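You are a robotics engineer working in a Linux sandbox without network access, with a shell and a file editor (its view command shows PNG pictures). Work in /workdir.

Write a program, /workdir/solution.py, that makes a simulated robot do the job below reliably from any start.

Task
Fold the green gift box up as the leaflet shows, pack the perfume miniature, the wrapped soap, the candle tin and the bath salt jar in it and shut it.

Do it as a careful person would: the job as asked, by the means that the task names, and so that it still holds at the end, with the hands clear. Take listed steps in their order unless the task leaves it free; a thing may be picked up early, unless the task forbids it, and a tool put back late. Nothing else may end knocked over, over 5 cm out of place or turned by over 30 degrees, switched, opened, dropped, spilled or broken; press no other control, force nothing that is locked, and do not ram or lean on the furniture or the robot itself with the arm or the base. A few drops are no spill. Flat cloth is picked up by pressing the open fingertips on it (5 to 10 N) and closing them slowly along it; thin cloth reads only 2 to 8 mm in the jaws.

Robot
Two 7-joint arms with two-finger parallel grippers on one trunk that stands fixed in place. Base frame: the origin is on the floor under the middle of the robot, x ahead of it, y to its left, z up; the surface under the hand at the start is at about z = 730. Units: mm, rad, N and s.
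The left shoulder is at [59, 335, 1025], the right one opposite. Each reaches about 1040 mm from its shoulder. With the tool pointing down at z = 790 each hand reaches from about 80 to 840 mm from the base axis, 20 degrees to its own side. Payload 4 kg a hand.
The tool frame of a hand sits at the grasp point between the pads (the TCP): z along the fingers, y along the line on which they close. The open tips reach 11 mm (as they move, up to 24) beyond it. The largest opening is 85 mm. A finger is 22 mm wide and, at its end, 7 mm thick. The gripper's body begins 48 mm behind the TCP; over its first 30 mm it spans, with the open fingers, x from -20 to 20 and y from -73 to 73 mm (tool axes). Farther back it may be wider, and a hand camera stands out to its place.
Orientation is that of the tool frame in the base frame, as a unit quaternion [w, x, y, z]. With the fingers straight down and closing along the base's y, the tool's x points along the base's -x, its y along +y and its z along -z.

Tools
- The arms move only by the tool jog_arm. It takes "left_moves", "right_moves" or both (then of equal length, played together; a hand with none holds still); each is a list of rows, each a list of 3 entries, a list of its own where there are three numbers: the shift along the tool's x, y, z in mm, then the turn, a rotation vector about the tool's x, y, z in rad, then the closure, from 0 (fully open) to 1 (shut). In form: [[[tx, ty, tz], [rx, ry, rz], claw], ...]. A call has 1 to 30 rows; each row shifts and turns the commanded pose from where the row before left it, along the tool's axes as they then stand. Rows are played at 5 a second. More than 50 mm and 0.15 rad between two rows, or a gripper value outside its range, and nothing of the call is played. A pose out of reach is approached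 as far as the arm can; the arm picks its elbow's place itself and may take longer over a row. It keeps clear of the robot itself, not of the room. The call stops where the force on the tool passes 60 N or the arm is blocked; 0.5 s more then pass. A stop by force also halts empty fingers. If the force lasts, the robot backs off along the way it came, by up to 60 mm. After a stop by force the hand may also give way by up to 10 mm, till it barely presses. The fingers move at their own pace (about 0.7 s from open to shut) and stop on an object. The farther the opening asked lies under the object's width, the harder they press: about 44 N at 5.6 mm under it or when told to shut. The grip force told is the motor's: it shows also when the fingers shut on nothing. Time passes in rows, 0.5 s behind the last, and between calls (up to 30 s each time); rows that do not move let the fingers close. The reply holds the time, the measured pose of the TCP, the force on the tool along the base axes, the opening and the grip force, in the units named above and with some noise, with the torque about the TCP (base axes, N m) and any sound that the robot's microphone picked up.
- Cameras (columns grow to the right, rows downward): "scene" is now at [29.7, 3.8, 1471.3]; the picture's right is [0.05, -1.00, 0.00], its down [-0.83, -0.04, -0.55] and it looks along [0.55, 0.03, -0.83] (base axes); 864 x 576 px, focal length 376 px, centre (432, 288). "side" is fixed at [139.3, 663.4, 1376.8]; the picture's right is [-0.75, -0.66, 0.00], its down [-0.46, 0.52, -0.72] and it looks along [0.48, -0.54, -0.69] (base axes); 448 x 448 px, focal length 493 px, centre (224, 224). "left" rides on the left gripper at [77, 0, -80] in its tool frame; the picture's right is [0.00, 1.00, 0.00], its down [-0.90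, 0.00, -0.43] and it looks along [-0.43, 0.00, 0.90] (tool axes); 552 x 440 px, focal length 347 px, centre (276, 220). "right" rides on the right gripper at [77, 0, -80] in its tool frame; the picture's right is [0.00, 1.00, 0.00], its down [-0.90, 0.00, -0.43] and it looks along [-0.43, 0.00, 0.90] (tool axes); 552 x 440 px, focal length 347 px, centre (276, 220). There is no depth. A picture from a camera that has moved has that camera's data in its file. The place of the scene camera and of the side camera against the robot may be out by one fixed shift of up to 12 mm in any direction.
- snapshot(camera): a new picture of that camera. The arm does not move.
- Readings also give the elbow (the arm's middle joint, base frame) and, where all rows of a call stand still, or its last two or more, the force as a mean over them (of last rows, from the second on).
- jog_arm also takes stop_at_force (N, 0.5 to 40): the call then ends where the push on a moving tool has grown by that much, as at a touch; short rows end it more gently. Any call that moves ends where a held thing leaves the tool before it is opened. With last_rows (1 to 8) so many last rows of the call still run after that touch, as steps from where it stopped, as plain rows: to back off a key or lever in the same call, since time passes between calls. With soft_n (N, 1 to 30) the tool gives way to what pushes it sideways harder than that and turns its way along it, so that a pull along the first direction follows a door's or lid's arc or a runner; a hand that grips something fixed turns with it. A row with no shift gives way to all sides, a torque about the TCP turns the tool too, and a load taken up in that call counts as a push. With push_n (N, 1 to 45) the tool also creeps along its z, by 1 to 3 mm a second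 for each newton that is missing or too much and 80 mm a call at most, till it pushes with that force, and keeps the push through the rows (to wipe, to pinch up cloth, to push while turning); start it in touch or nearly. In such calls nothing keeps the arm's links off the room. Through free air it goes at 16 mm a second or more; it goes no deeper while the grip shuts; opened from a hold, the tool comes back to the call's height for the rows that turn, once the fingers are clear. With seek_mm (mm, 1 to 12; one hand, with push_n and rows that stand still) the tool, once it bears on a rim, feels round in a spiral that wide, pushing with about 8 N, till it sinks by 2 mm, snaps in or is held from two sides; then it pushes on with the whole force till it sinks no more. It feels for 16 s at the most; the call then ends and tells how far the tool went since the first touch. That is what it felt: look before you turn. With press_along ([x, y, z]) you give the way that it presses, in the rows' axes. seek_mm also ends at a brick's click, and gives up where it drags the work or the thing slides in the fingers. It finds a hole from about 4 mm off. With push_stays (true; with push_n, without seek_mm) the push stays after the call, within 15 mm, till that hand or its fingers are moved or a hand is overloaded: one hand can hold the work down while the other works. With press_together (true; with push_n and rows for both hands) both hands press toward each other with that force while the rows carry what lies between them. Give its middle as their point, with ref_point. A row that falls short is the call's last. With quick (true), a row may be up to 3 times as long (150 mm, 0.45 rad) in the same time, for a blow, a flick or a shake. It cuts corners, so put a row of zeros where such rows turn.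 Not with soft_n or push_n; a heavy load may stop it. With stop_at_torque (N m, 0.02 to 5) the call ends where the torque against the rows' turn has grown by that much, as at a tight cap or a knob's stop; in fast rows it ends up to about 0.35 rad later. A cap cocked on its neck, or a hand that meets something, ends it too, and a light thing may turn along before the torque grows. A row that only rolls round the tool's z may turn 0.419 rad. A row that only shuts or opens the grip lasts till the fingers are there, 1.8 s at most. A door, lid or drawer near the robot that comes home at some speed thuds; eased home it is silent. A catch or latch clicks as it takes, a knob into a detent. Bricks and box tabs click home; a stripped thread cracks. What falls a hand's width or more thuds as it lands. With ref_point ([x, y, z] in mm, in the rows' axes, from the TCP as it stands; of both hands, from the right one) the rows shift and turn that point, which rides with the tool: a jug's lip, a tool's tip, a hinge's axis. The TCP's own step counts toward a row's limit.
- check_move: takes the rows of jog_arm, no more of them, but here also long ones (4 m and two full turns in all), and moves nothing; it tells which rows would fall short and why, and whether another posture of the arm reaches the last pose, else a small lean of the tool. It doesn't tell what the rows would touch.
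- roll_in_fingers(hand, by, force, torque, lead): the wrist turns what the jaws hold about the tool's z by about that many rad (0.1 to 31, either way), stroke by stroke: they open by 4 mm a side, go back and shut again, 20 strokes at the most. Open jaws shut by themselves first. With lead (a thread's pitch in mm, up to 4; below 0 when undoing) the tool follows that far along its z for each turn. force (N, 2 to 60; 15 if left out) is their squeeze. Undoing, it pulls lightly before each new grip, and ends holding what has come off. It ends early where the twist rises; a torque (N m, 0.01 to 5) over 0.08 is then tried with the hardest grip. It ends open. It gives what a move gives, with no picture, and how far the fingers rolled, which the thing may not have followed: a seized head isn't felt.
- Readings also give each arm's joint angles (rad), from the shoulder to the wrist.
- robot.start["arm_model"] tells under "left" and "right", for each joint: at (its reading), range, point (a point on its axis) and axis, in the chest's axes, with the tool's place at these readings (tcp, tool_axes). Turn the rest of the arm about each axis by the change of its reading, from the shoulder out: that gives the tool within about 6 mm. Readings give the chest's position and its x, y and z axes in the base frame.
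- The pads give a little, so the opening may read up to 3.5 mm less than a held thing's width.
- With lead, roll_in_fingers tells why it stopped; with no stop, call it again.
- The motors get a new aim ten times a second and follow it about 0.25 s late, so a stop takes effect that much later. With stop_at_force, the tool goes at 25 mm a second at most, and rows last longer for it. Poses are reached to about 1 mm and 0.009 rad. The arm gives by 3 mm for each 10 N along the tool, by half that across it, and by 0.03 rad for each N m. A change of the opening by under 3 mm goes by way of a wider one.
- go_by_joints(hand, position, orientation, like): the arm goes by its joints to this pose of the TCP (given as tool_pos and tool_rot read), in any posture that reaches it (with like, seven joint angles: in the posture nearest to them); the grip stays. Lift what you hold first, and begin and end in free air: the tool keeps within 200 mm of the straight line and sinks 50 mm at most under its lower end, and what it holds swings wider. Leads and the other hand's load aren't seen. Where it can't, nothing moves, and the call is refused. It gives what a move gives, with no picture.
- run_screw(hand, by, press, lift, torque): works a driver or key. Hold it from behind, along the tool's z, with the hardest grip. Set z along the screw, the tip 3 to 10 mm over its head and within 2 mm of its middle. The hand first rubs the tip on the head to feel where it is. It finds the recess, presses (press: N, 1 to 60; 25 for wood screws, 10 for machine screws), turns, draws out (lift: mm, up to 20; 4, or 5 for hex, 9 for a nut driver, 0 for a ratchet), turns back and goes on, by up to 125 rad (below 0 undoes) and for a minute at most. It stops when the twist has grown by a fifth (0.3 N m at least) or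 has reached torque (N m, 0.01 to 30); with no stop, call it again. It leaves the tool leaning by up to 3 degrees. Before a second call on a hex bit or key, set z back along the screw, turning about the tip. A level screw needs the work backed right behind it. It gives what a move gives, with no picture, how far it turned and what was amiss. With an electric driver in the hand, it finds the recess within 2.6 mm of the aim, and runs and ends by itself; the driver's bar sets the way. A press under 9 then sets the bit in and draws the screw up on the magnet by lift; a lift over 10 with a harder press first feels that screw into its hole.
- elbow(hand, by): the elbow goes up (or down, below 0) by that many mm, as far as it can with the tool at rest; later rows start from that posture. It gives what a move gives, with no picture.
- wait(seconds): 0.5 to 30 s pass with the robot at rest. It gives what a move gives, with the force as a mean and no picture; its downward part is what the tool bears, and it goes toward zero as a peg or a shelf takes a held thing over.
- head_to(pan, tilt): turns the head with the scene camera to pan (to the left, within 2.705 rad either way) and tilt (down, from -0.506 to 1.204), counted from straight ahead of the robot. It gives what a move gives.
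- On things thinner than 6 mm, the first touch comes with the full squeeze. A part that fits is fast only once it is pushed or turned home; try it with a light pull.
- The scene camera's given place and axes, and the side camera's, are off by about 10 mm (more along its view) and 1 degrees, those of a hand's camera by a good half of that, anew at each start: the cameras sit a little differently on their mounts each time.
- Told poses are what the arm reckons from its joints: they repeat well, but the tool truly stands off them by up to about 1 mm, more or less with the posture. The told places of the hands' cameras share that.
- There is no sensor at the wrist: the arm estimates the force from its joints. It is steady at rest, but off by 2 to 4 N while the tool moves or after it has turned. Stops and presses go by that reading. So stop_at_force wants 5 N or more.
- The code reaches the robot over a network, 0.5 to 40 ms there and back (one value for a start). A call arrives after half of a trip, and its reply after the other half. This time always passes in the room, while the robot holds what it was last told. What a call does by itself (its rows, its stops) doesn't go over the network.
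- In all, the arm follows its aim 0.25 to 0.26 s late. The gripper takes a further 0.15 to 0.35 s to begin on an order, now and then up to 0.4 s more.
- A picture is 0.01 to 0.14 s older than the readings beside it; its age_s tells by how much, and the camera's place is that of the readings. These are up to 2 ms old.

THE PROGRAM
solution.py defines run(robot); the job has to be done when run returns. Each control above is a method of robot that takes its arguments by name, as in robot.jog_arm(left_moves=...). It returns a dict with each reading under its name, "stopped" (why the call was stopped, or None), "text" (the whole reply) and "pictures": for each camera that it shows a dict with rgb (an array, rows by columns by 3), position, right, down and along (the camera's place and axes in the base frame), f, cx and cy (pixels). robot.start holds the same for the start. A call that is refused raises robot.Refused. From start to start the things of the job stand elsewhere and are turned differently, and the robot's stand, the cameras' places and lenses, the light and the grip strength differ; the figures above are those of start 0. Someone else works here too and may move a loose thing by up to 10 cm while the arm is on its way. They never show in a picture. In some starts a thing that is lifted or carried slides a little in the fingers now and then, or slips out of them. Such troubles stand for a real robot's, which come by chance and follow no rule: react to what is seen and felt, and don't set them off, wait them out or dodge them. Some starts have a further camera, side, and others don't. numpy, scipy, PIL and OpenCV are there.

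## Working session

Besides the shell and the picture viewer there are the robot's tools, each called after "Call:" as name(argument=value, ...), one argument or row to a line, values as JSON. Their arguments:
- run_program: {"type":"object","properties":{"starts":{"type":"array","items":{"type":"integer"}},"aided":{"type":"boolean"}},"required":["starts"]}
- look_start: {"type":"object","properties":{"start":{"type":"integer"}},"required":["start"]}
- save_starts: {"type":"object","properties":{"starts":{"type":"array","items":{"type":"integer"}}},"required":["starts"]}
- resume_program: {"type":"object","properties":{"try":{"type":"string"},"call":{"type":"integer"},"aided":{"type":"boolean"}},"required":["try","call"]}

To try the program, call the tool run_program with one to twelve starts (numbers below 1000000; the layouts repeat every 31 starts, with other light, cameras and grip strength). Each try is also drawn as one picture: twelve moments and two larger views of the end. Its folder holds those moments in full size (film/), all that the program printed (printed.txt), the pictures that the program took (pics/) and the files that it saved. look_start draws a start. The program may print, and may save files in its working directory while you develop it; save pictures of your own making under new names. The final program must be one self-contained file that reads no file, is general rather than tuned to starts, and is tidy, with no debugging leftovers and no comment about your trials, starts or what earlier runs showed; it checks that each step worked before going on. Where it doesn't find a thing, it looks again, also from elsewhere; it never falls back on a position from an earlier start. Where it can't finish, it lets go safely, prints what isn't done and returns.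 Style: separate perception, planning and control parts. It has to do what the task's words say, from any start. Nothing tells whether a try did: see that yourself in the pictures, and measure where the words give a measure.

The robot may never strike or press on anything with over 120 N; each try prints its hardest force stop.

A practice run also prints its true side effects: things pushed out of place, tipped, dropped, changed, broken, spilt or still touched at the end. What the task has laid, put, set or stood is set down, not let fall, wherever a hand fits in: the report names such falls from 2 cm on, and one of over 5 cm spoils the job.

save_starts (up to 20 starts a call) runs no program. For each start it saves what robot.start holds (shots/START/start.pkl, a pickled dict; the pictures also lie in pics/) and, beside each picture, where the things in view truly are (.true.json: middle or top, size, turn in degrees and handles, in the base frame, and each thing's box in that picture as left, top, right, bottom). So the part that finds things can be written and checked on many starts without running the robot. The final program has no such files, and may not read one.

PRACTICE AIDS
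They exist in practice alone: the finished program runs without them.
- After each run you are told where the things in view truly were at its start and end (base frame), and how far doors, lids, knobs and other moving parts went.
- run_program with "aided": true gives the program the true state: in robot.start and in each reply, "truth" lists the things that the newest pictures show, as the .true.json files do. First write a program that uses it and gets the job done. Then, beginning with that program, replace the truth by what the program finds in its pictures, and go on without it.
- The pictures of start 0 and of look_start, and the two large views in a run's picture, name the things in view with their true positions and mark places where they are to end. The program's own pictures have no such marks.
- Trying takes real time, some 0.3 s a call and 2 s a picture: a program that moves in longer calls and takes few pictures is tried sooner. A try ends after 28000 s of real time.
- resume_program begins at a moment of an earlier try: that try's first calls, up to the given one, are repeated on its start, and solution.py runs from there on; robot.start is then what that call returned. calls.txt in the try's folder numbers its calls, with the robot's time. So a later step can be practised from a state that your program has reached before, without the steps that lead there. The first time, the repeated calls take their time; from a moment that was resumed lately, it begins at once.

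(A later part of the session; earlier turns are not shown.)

View /workdir/v/m.png

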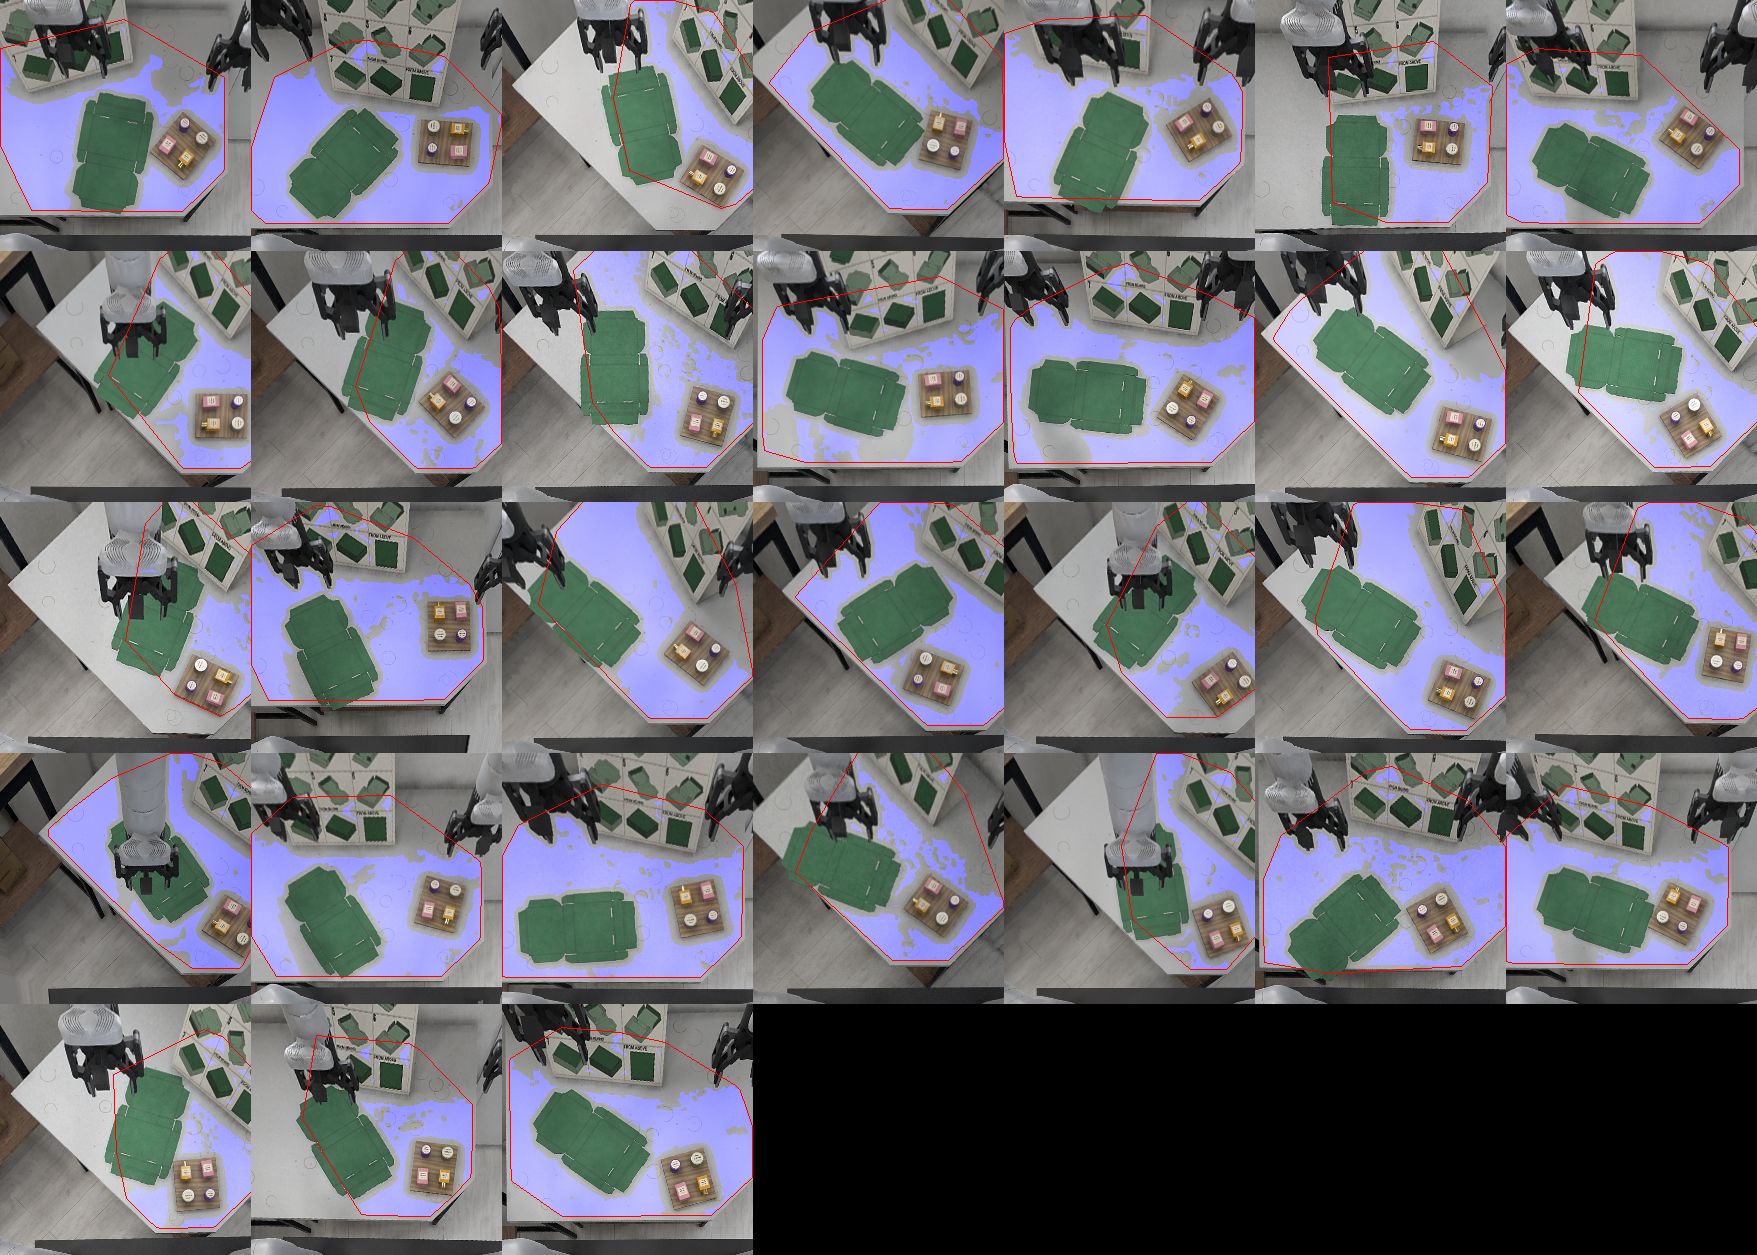

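```bash
cd /workdir; ls; ls src dev; wc -l src/* dev/*.py; cat src/p0_head.py src/p1_model.py
```

```text
dev
pics
runs
shots
solution.py
src
start0
v
dev:
e1.py
e10.py
e11.py
e12.py
e13.py
e14.py
e15.py
e16.py
e17.py
e18.py
e19.py
e2.py
e20.py
e21.py
e22.py
e23.py
e24.py
e25.py
e26.py
e27.py
e3.py
e4.py
e5.py
e6.py
e7.py
e8.py
e9.py
fitc.py
kin.py
lay.json
lay.py
lib0.py
log.sh
mont.py
mosaic.py
ops.py
pt.py
rect.py
rooms.json
show.sh
t1.py
t2.py
t3.py
t4.py
t5.py
t6.py
tops.py

src:
p0_head.py
p1_model.py
p2_percept.py
p3_plan.py
    81 src/p0_head.py
   152 src/p1_model.py
   307 src/p2_percept.py
   325 src/p3_plan.py
    16 dev/e1.py
    19 dev/e10.py
    21 dev/e11.py
    13 dev/e12.py
    19 dev/e13.py
    17 dev/e14.py
    35 dev/e15.py
    35 dev/e16.py
    17 dev/e17.py
    24 dev/e18.py
    33 dev/e19.py
    26 dev/e2.py
    13 dev/e20.py
    37 dev/e21.py
    26 dev/e22.py
    36 dev/e23.py
    46 dev/e24.py
    46 dev/e25.py
    49 dev/e26.py
    42 dev/e27.py
     6 dev/e3.py
    24 dev/e4.py
    30 dev/e5.py
    13 dev/e6.py
    19 dev/e7.py
    18 dev/e8.py
    16 dev/e9.py
    26 dev/fitc.py
    25 dev/kin.py
    10 dev/lay.py
    95 dev/lib0.py
    13 dev/mont.py
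     4 dev/mosaic.py
   144 dev/ops.py
    28 dev/pt.py
    17 dev/rect.py
    22 dev/t1.py
    11 dev/t2.py
    14 dev/t3.py
    22 dev/t4.py
    13 dev/t5.py
    15 dev/t6.py
    15 dev/tops.py
  2035 total
"""Fold the green gift box, pack the four goods in it and shut it.

Parts: model (the card blank and the goods), perception (cameras), planning (reach, clearance,
where to put the box and the hands), control (arm motions) and the job (steps and their checks).
Units are mm, N and degrees unless a name says otherwise.
"""
import itertools
from dataclasses import dataclass

import cv2
import numpy as np
from scipy.sparse import csr_matrix
from scipy.sparse.csgraph import dijkstra
from scipy.spatial import ConvexHull, cKDTree
from scipy.spatial.transform import Rotation

TABLE_Z = 730.0
HANDS = ("left", "right")
UP = np.array([0.0, 0.0, 1.0])


class Trouble(Exception):
    """A step did not go as it should."""


def vec(*values):
    return np.array(values, float)


def unit(v):
    v = np.asarray(v, float)
    return v / np.maximum(np.linalg.norm(v, axis=-1, keepdims=True), 1e-9)


def turn(axis, degrees):
    return Rotation.from_rotvec(unit(axis) * np.radians(degrees)).as_matrix()


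def heading(degrees):
    """Level unit vector at an angle from the x axis."""
    a = np.radians(degrees)
    return np.stack([np.cos(a), np.sin(a), np.zeros_like(a)], -1)


def bearing(v):
    v = np.asarray(v, float)
    return np.degrees(np.arctan2(v[..., 1], v[..., 0]))


def wrap(degrees, period=360.0):
    return (degrees + period / 2) % period - period / 2


def other(hand):
    return "right" if hand == "left" else "left"


def frame(pose):
    """Origin on the table and axes of a pose (x, y, yaw), or of an array of poses."""
    pose = np.asarray(pose, float)
    x, y = heading(pose[..., 2]), heading(pose[..., 2] + 90)
    origin = np.concatenate([pose[..., :2], np.full(pose.shape[:-1] + (1,), TABLE_Z)], -1)
    return origin, np.stack([x, y, np.broadcast_to(UP, x.shape)], -1)


def to_base(pose, points):
    origin, axes = frame(pose)
    return origin + np.asarray(points, float) @ axes.T


def to_local(pose, points):
    origin, axes = frame(pose)
    return (np.asarray(points, float) - origin) @ axes


def hull_distance(outline, points):
    """How far the points lie outside the convex hull of the outline, seen from above."""
    planes = ConvexHull(outline[:, :2]).equations
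    return (points[..., :2] @ planes[:, :2].T + planes[:, 2]).max(-1)


# ======================================================================================
# Model. Box frame: origin on the table under the floor's middle, +y toward the lid.
# ======================================================================================

CARD = 3.0


def _mirrored(half):
    return list(half) + [(-x, y) for x, y in reversed(half)]


def _panels():
    """name: (parent, point on the hinge, way from the hinge into the panel, flat outline)"""
    panels = {
        "floor": (None, None, None, _mirrored([(96.5, -76.5), (96.5, 76.5)])),
        "front wall": ("floor", (0, -76.5), (0, -1), _mirrored([(98, -114.5), (98, -76.5)])),
        "wall top": ("front wall", (0, -114.5), (0, -1), _mirrored([(98, -121.5), (98, -114.5)])),
        "inner wall": ("wall top", (0, -121.5), (0, -1), _mirrored(
            [(36, -158), (37, -161), (71, -161), (72, -158), (91, -158), (94, -121.5)])),
        "back wall": ("floor", (0, 76.5), (0, 1), _mirrored([(96.5, 76.5), (96.5, 114.5)])),
        "lid": ("back wall", (0, 114.5), (0, 1), _mirrored([(92.7, 114.5), (92.7, 258.6)])),
        "flap": ("lid", (0, 257.7), (0, 1), _mirrored([(87.4, 257.7), (75.7, 288.1)])),
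    }
    for name, s in (("left", -1), ("right", 1)):
        def sided(outline):
            return [(s * x, y) for x, y in outline]
        panels[name + " side"] = ("floor", (s * 96.5, 0), (s, 0), sided(
            [(96.5, -73.3), (134.8, -73.3), (134.8, 73.3), (96.5, 73.3)]))
        panels[name + " front ear"] = (name + " side", (0, -73.3), (0, -1), sided(
            [(99.3, -73.3), (99.3, -122.5), (123, -122.5), (132.9, -103), (132.9, -73.3)]))
        panels[name + " back ear"] = (name + " side", (0, 73.3), (0, 1), sided(
            [(99.3, 73.3), (132.9, 73.3), (132.9, 99.4), (123, 118.9), (99.3, 118.9)]))
        panels[name + " wing"] = ("lid", (s * 92, 0), (s, 0), sided(
            [(92, 120.8), (103.3, 125.6), (112.7, 136), (122.1, 154), (122.1, 240.1), (92, 251.9)]))
    return panels


PANELS = _panels()


def panel_frames(angles):
    """For each panel the turn and shift that take flat points (z from mid-card) to the box frame."""
    frames = {}
    for name, (parent, hinge, way, _) in PANELS.items():
        if parent is None:
            frames[name] = np.eye(3), UP * CARD / 2
            continue
        rot, shift = frames[parent]
        fold = turn(np.cross(vec(*way, 0), UP), angles.get(name, 0.0))
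        hinge = vec(*hinge, 0)
        frames[name] = rot @ fold, shift + rot @ (hinge - fold @ hinge)
    return frames


class Blank:
    """The flat card: which panel lies where, and points along the panels' edges."""

    NAMES = list(PANELS)
    CORNER, SCALE = vec(-140, -170), 2.0

    def __init__(self):
        self.map = np.full((940, 560), -1, np.int16)
        for index, name in enumerate(self.NAMES):
            outline = (np.array(PANELS[name][3]) - self.CORNER) * self.SCALE - 0.5
            cv2.fillPoly(self.map, [np.round(outline * 8).astype(np.int32)], index, shift=3)
        owner, points, normals = [], [], []
        for index, name in enumerate(self.NAMES):
            outline = np.array(PANELS[name][3], float)
            following = np.roll(outline, -1, 0)
            spin = np.sign(np.sum(outline[:, 0] * following[:, 1] - outline[:, 1] * following[:, 0]))
            for a, b in zip(outline, following):
                length = np.linalg.norm(b - a)
                if length > 8:
                    for s in np.linspace(3, length - 3, int(length / 4)):
                        owner.append(index)
                        points.append([*(a + (b - a) * s / length), 0])
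                        normals.append(spin * vec(b[1] - a[1], a[0] - b[0], 0) / length)
        self.owner, self.points, self.normals = np.array(owner), np.array(points), np.array(normals)
        self.is_cut = self.panel_at(self.points + self.normals * 0.9) < 0

    def panel_at(self, flat):
        col, row = np.floor((flat[..., :2] - self.CORNER) * self.SCALE).astype(int).T
        inside = (col >= 0) & (col < self.map.shape[1]) & (row >= 0) & (row < self.map.shape[0])
        return np.where(inside, self.map[row * inside, col * inside], -1)

    def placed(self, pose, angles):
        """Turns and shifts of all panels in the base frame, in the order of NAMES."""
        origin, axes = frame(pose)
        frames = panel_frames(angles)
        return (np.array([axes @ frames[n][0] for n in self.NAMES]),
                np.array([origin + axes @ frames[n][1] for n in self.NAMES]))

    def edges(self, pose, angles):
        rots, shifts = self.placed(pose, angles)
        return np.einsum("nij,nj->ni", rots[self.owner], self.points) + shifts[self.owner]

    def first_hit(self, rots, shifts, eye, rays):
        """Distance along each ray to the nearest panel (inf where there is none)."""
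        nearest = np.full(len(rays), np.inf)
        for index, (rot, shift) in enumerate(zip(rots, shifts)):
            start, way = (eye - shift) @ rot, rays @ rot
            slope = np.where(np.abs(way[:, 2]) < 1e-6, 1e-6, way[:, 2])
            for face in (-CARD / 2, CARD / 2):
                far = (face - start[2]) / slope
                hit = (far > 0) & (self.panel_at(start + way * far[:, None]) == index)
                nearest = np.where(hit, np.minimum(nearest, far), nearest)
        return nearest


BLANK = Blank()

# Colours as ((red - green) / red, (red - blue) / red) with the table taken as neutral.
CREAM, WOOD = (0.04, 0.125), (0.15, 0.31)


@dataclass(frozen=True)
class Good:
    """One thing to pack. Its frame lies under the middle of its label, +y along its length."""
    name: str
    size: tuple     # width, length and height of the body
    label: tuple    # width and length of the cream label on top
    colour: tuple   # of the top round the label
    is_round: bool
    slot: tuple     # its place in the box


GOODS = (
    Good("perfume miniature", (40, 48, 22), (31, 27), (0.25, 0.71), False, (-42, 28)),
    Good("wrapped soap", (42, 62, 22), (32, 30), (0.29, 0.23), False, (42, 28)),
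    Good("candle tin", (47, 47, 25), (40, 40), (0.0, 0.0), True, (-42, -27)),
    Good("bath salt jar", (41, 41, 26), (33, 33), (0.28, -0.3), True, (42, -27)),
)
BOARD = (170.0, 200.0, 8.0)
LEAFLET = (420.0, 193.0, 265.0)
LEAFLET_SLOPE = 0.7     # how far its face recedes for each mm of height
DRAWING_PITCH, DRAWING_ROWS = 136.0, (45.0, 117.0, 188.0)

TIP = 24.0      # shut fingertips beyond the grasp point
WRIST = 309.5   # wrist's middle behind the grasp point


def hand_balls(opening=0.0):
    """Balls (x, y, z, radius) in the tool frame that wrap a hand up to its wrist."""
    balls = [(0, 0, -90, 42), (0, 0, -130, 44), (0, 0, -175, 46), (0, 0, -220, 46), (0, 0, -265, 46),
             (0, 0, -WRIST, 50), (-40, 0, -103, 21)]
    for s in (-1, 1):
        balls += [(0, s * (opening / 2 + 3), 14, 11), (0, s * (opening / 2 + 3), -3, 13),
                  (0, s * (opening / 2 + 4), -24, 20), (0, s * (22 + opening / 4), -46, 22),
                  (0, s * (42 + opening / 8), -63, 22), (82, s * 24, -99, 23)]
    return np.array(balls, float)
```

```bash
cd /workdir; cat src/p2_percept.py
```

```text
# ======================================================================================
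# Perception
# ======================================================================================

class Camera:
    """What is learnt about one camera: its colour cast and the error of its told place."""

    def __init__(self, name):
        self.name = name
        self.gains = None
        self.mount = np.zeros(6)    # shift (mm) and turn (degrees) in the camera's own axes
        self.spread = vec(12, 12, 15, 1.2, 1.2, 1.2) if name == "scene" else vec(7, 7, 7, 0.8, 0.8, 0.8)

    def balance(self, rgb):
        """Take the white table, the largest bright area, as neutral."""
        pixels = rgb[::3, ::3].reshape(-1, 3) + 1.0
        pixels = pixels[(pixels[:, 1] < 1.4 * pixels[:, 0]) & (pixels.max(1) < 254)]
        pixels = pixels[pixels.sum(1) >= np.percentile(pixels.sum(1), 60)]
        self.gains = np.median(pixels[:, 1:2] / pixels, 0)


class View:
    """One picture, with the balls of the robot that may hide things in it."""

    def __init__(self, camera, picture, balls):
        self.camera, self.balls = camera, balls
        if camera.gains is None:
            camera.balance(picture["rgb"])
        self.rgb = (picture["rgb"] * camera.gains).astype(np.float32)
        self.told_eye = np.array(picture["position"], float)
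        told = np.stack([picture["right"], picture["down"], picture["along"]], 1)
        self.told_axes = Rotation.from_matrix(told).as_matrix()
        self.f, self.centre = picture["f"], vec(picture["cx"], picture["cy"]) - 0.5
        self.size = vec(*self.rgb.shape[1::-1])
        self.green = self.rgb[..., 1] - self.rgb[..., 0]
        self.light = self.rgb[..., 1] + self.rgb[..., 0] + 16

    def place(self, mount=None):
        mount = self.camera.mount if mount is None else mount
        return (self.told_eye + self.told_axes @ mount[:3],
                self.told_axes @ Rotation.from_rotvec(np.radians(mount[3:])).as_matrix())

    def project(self, points, mount=None):
        eye, axes = self.place(mount)
        local = (points - eye) @ axes
        return self.centre + self.f * local[..., :2] / np.maximum(local[..., 2:], 1.0)

    def rays(self, pixels):
        flat = (pixels - self.centre) / self.f
        return unit(np.concatenate([flat, np.ones_like(flat[..., :1])], -1)) @ self.place()[1].T

    def on_level(self, pixels, z):
        eye, rays = self.place()[0], self.rays(pixels)
        return eye + rays * (z - eye[2]) / np.minimum(rays[..., 2:], -1e-3)

    def shows(self, points, margin=4):
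        """Whether points lie in the picture and are not hidden by the robot."""
        pixels, eye = self.project(points), self.place()[0]
        seen = np.all((pixels > margin) & (pixels < self.size - 1 - margin), -1)
        reach, rays = np.linalg.norm(points - eye, axis=-1), unit(points - eye)
        for *middle, radius in self.balls:
            offset = middle - eye
            span = offset @ offset
            if span > (radius + 12) ** 2:
                along = rays @ offset
                seen &= (along < 0) | (along > reach) | (span - along ** 2 > (radius + 3) ** 2)
        return seen

    def sample(self, image, pixels):
        grid = pixels.reshape(-1, pixels.shape[-2], 2).astype(np.float32)
        values = cv2.remap(image, grid, None, cv2.INTER_LINEAR, borderMode=cv2.BORDER_REPLICATE)
        return values.reshape(pixels.shape[:-1] + image.shape[2:])

    def from_above(self, middle, half, step, z):
        """The picture laid on a level plane: colours, where they are valid, and each cell's place."""
        ticks = np.arange(-half, half + step / 2, step)
        x, y = np.meshgrid(middle[0] + ticks, middle[1] + ticks)
        points = np.stack([x, y, np.full_like(x, z)], -1)
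        return self.sample(self.rgb, self.project(points)), self.shows(points, 0), points


def greenness(rgb):
    """About 1 on the card and 0 on everything that is not green."""
    red, green, blue = np.moveaxis(rgb, -1, 0)
    return np.clip((green - np.maximum(red, blue - 3)) / (green + 12) / 0.1 - 0.6, 0, 1)


def likeness(rgb, colour, tolerance):
    """1 where the hue is that of the colour, falling to 0 at the tolerance."""
    red = rgb[..., :1] + 4
    miss = np.linalg.norm((rgb[..., :1] - rgb[..., 1:]) / red - colour, axis=-1)
    return np.clip(2 - 2 * miss / tolerance, 0, 1) * (rgb.max(-1) > 45)


def patch(size, yaw, step, half, is_round=False):
    """Picture (0..1) of a centred rectangle or disc."""
    ticks = np.arange(-half, half + 1) * step
    cells = np.stack([*np.meshgrid(ticks, ticks), np.zeros((len(ticks),) * 2)], -1)
    x, y = cells @ heading(yaw), cells @ heading(yaw + 90)
    outside = np.hypot(x, y) - size[0] / 2 if is_round else np.maximum(abs(x) - size[0] / 2, abs(y) - size[1] / 2)
    return np.clip(0.5 - outside / step, 0, 1)


def match(image, valid, template):
    """How well a 0..1 image fits a signed template at each cell, from -1 to 1."""
    signed = np.where(valid, 2 * image - 1, 0).astype(np.float32)
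    kernel = (template / np.abs(template).sum()).astype(np.float32)
    return cv2.filter2D(signed, -1, kernel, borderType=cv2.BORDER_CONSTANT)


def best_of(yaws, scores_at, points):
    """(score, pose) of the best cell at the best yaw."""
    found = []
    for yaw in yaws:
        scores = scores_at(yaw)
        cell = np.unravel_index(np.argmax(scores), scores.shape)
        found.append((float(scores[cell]), vec(*points[cell][:2], yaw)))
    return max(found, key=lambda f: f[0])


def find_board(view):
    """(score, pose) of the wooden board, with the goods on it counted as part of it."""
    step = 4.0
    rgb, valid, points = view.from_above(vec(600, 0), 600, step, TABLE_Z + BOARD[2])
    wood = likeness(rgb, WOOD, 0.2)
    laden = np.max([wood] + [likeness(rgb, good.colour, 0.3) for good in GOODS if any(good.colour)], 0)
    table = likeness(rgb, (0, 0), 0.15) * (rgb[..., 1] > 0.6 * np.percentile(rgb[valid][:, 1], 75))

    def scores_at(yaw):
        board = patch(BOARD, yaw, step, 42)
        around = patch(np.add(BOARD, 40), yaw, step, 42) - board
        return (match(laden, valid, board) + (match(table, valid, around) - match(wood, valid, around)) / 2) / 2
    return best_of(np.arange(0, 180, 4), scores_at, points)


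def find_leaflet(view):
    """(score, pose) of the leaflet, from the grid of its green drawings."""
    green = greenness(view.rgb)
    _, _, stats, middles = cv2.connectedComponentsWithStats((green > 0.5).astype(np.uint8))
    blobs = view.on_level(middles[1:][stats[1:, cv2.CC_STAT_AREA] > 40], TABLE_Z + DRAWING_ROWS[0])

    def on_face(columns, heights):
        return [(c * DRAWING_PITCH, z * LEAFLET_SLOPE - LEAFLET[1] / 2, z) for c in columns for z in heights]
    drawn = on_face((-1, 0, 1), DRAWING_ROWS + DRAWING_ROWS[:1])
    bare = on_face((-2, -0.5, 0.5, 2), DRAWING_ROWS) + on_face((-1, 0, 1), (-5, 80))
    found = [(0.0, None)]
    for (a, b), column in itertools.product(itertools.permutations(blobs, 2), (-0.5, 0.5)):
        if abs(np.linalg.norm(b - a) - DRAWING_PITCH) < 25:
            yaw = bearing(b - a)
            middle = (a + b) / 2 - frame((0, 0, yaw))[1] @ on_face([column], DRAWING_ROWS[:1])[0]
            pose = vec(*middle[:2], yaw)
            if to_local(pose, view.place()[0])[1] < 0:
                good, bad = (view.sample(green, view.project(to_base(pose, p))).mean() for p in (drawn, bare))
                found.append((good - bad, pose))
    return max(found, key=lambda f: f[0])


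def find_table(view, seeds):
    """Points of bare table: the even, neutral area that joins the seeds without crossing an edge."""
    step = 4.0
    rgb, valid, points = view.from_above(vec(600, 100), 500, step, TABLE_Z)
    rgb = cv2.medianBlur(np.ascontiguousarray(rgb), 5)
    light = np.log(cv2.GaussianBlur(rgb.mean(-1), (0, 0), 1.0) + 1)
    slope = np.hypot(*np.gradient(light))
    even = valid & (slope < 0.006) & (likeness(rgb, (0, 0), 0.12) > 0.5)
    even = cv2.erode(even.astype(np.uint8), np.ones((3, 3), np.uint8))
    _, labels = cv2.connectedComponents(even, connectivity=4)
    outside = hull_distance(seeds, points)
    inner = (outside < -25) & (even > 0)
    usual = np.median(light[inner])
    chosen = np.isin(labels, labels[inner & (abs(light - usual) < 0.1)]) & (abs(light - usual) < 0.15)
    return points[chosen & (outside < 220)]


def find_good(view, good, middle, half, foot_z, step=1.0):
    """(score, pose) of a good standing on a level at foot_z, by its label and the colour round it."""
    rgb, valid, points = view.from_above(middle, half + 35, step, foot_z + good.size[2])
    cream = likeness(rgb, CREAM, 0.13)
    colour = likeness(rgb, good.colour, 0.25 if any(good.colour) else 0.13)

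    def scores_at(yaw):
        label, top = (patch(size, yaw, step, int(40 / step), good.is_round) for size in (good.label, good.size))
        return (match(cream, valid, label) + match(colour * (1 - cream), valid, top - label)) / 2
    return best_of([0] if good.is_round else np.arange(0, 180, 3 * step), scores_at, points)


def search_box(view, angles, middle, half, yaws):
    """(score, pose) of the box, roughly, by its green shape."""
    step, size = 4.0, 90
    rgb, valid, points = view.from_above(middle, half + 300, step, TABLE_Z + CARD)
    green, eye = greenness(rgb), view.place()[0]

    def scores_at(yaw):
        shape = np.zeros((2 * size + 1,) * 2, np.uint8)
        for name, rot, shift in zip(BLANK.NAMES, *BLANK.placed(vec(*middle[:2], yaw), angles)):
            corners = np.array(PANELS[name][3]) @ rot[:, :2].T + shift
            corners = eye + (corners - eye) * (TABLE_Z + CARD - eye[2]) / (corners[:, 2:] - eye[2])
            cells = (corners[:, :2] - middle[:2]) / step + size
            cv2.fillPoly(shape, [np.round(cells).astype(np.int32)], 1)
        ring = cv2.dilate(shape, np.ones((13, 13), np.uint8)) - shape
        return match(green, valid, shape / shape.sum() - ring / ring.sum())
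    return best_of(yaws, scores_at, points)


class Outline:
    """The points of the model at which a view should show green end."""

    def __init__(self, view, pose, angles):
        self.view = view
        rots, shifts = BLANK.placed(pose, angles)
        eye = view.place()[0]
        rot, shift = rots[BLANK.owner], shifts[BLANK.owner]
        middle = np.einsum("nij,nj->ni", rot, BLANK.points) + shift
        outward = np.einsum("nij,nj->ni", rot, BLANK.normals)
        facing = np.sum(unit(eye - middle) * rot[:, :, 2], 1)
        face = np.sign(facing)[:, None] * CARD / 2
        points = middle + face * rot[:, :, 2]
        pixels = view.project(points)
        along = unit(view.project(points + np.cross(outward, rot[:, :, 2])) - pixels)
        normals = along[:, ::-1] * [1, -1]
        normals *= np.sign(np.sum(normals * (view.project(points + outward) - pixels), 1))[:, None]
        reach = np.linalg.norm(points - eye, axis=1)
        rim = np.sum(normals * (view.project(middle - face * rot[:, :, 2]) - pixels), 1)
        inner = BLANK.first_hit(rots, shifts, eye, view.rays(pixels - 2 * normals))
        own = BLANK.first_hit(rots, shifts, eye, unit(points - outward - eye))
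        beyond = [BLANK.first_hit(rots, shifts, eye, view.rays(pixels + (np.maximum(rim, 0)[:, None] + d) * normals))
                  for d in (2, 4)]
        open_behind = np.isinf(beyond[0]) & np.isinf(beyond[1])
        shows_rim = BLANK.is_cut & (rim > 2.0) & (beyond[0] > reach + 6)
        keep = (view.shows(points) & (np.abs(facing) > 0.12) & (own > reach - 3) & np.isfinite(inner)
                & ((open_behind & (BLANK.is_cut | (rim < 0.3))) | shows_rim))
        self.owner, self.flat = BLANK.owner[keep], (BLANK.points + face * UP)[keep]
        self.pixels, self.normals, self.scale = pixels[keep], normals[keep], reach[keep] / view.f

    def measure(self, span):
        """Look within span (mm) across each point for the end of green; set `targets` and `found`."""
        self.found, self.targets = np.zeros(len(self.pixels), bool), self.pixels
        if not len(self.pixels):
            return self
        limit = np.maximum(span / self.scale, 1.5)
        steps = np.arange(-np.ceil(limit.max()) - 3, np.ceil(limit.max()) + 3.1, 0.5)
        line = self.pixels[:, None] + steps[None, :, None] * self.normals[:, None]
        beside = (self.normals[:, ::-1] * [1, -1])[:, None] * 1.5
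        green, light = (sum(self.view.sample(image, line + k * beside) for k in (-1, 0, 1))
                        for image in (self.view.green, self.view.light))
        drop = green[:, :-4] - green[:, 4:]
        hue = green / light
        inside, outside, offsets = hue[:, :-10], hue[:, 10:], steps[5:-5]
        fit = (inside > 0.13) & (outside < 0.62 * inside) & (np.abs(offsets) <= limit[:, None])
        merit = np.where(fit, drop[:, 3:-3] * (1 - 0.4 * (offsets / limit[:, None]) ** 2), 0)
        best = np.argmax(merit, 1)
        rows = np.arange(len(best))
        around = np.maximum(drop[rows[:, None], best[:, None] + np.arange(7)], 0)
        around = np.maximum(around - 0.4 * around[:, 3:4], 0)
        offset = offsets[best] + 0.5 * (around @ np.arange(-3, 4)) / np.maximum(around.sum(1), 1e-6)
        self.found = merit[rows, best] > 12
        self.targets = self.pixels + offset[:, None] * self.normals
        return self

    def misses(self, rots, shifts, mount=None):
        """Distances (pixels) from the found edges to the model's."""
        points = np.einsum("nij,nj->ni", rots[self.owner], self.flat) + shifts[self.owner]
        return np.sum((self.view.project(points, mount) - self.targets) * self.normals, 1)[self.found]


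def fit_box(views, pose, angles, free=(), cameras=(), spans=(8, 4, 2, 1.5)):
    """Refine the pose, the hinges named in `free` and the mounts of `cameras` on the edges in the views."""
    pose, angles = np.array(pose, float), dict(angles)
    start = np.concatenate([pose, [angles.get(n, 0.0) for n in free], np.zeros(6 * len(cameras))])
    spread = np.concatenate([[40, 40, 20], np.full(len(free), 12.0)] + [c.spread for c in cameras])

    def unpack(x):
        mounts = dict(zip(cameras, x[3 + len(free):].reshape(-1, 6)))
        return x[:3], {**angles, **dict(zip(free, x[3:]))}, mounts

    def residuals(x):
        at, folds, mounts = unpack(x)
        rots, shifts = BLANK.placed(at, folds)
        return np.concatenate([o.misses(rots, shifts, mounts.get(o.view.camera)) for o in outlines])

    x = np.concatenate([start[:3 + len(free)]] + [c.mount for c in cameras])
    for span in spans:
        outlines = [Outline(view, pose, angles).measure(span) for view in views]
        width = np.concatenate([np.maximum(span / 3 / o.scale[o.found], 0.5) for o in outlines])
        if len(width) < 20:
            break
        miss = residuals(x)
        slopes = np.stack([(residuals(x + step) - miss) / 0.02 for step in np.eye(len(x)) * 0.02], 1)
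        change = np.zeros(len(x))
        for _ in range(8):
            weight = 1 / (1 + ((miss + slopes @ change) / width) ** 2) / 2
            normal = slopes.T @ (slopes * weight[:, None]) + np.diag(spread ** -2.0)
            change = -np.linalg.solve(normal, slopes.T @ (weight * miss) + (x - start) / spread ** 2)
        x = x + change
        pose, angles, mounts = unpack(x)
        for camera, mount in mounts.items():
            camera.mount = mount
    return pose, angles, [Outline(view, pose, angles).measure(1.5) for view in views]


def agreement(outlines, panels=None):
    """How many of the expected edge points were found, and how many were expected."""
    wanted = [BLANK.NAMES.index(n) for n in panels or BLANK.NAMES]
    found = np.concatenate([o.found[np.isin(o.owner, wanted)] for o in outlines])
    return int(found.sum()), len(found)
```

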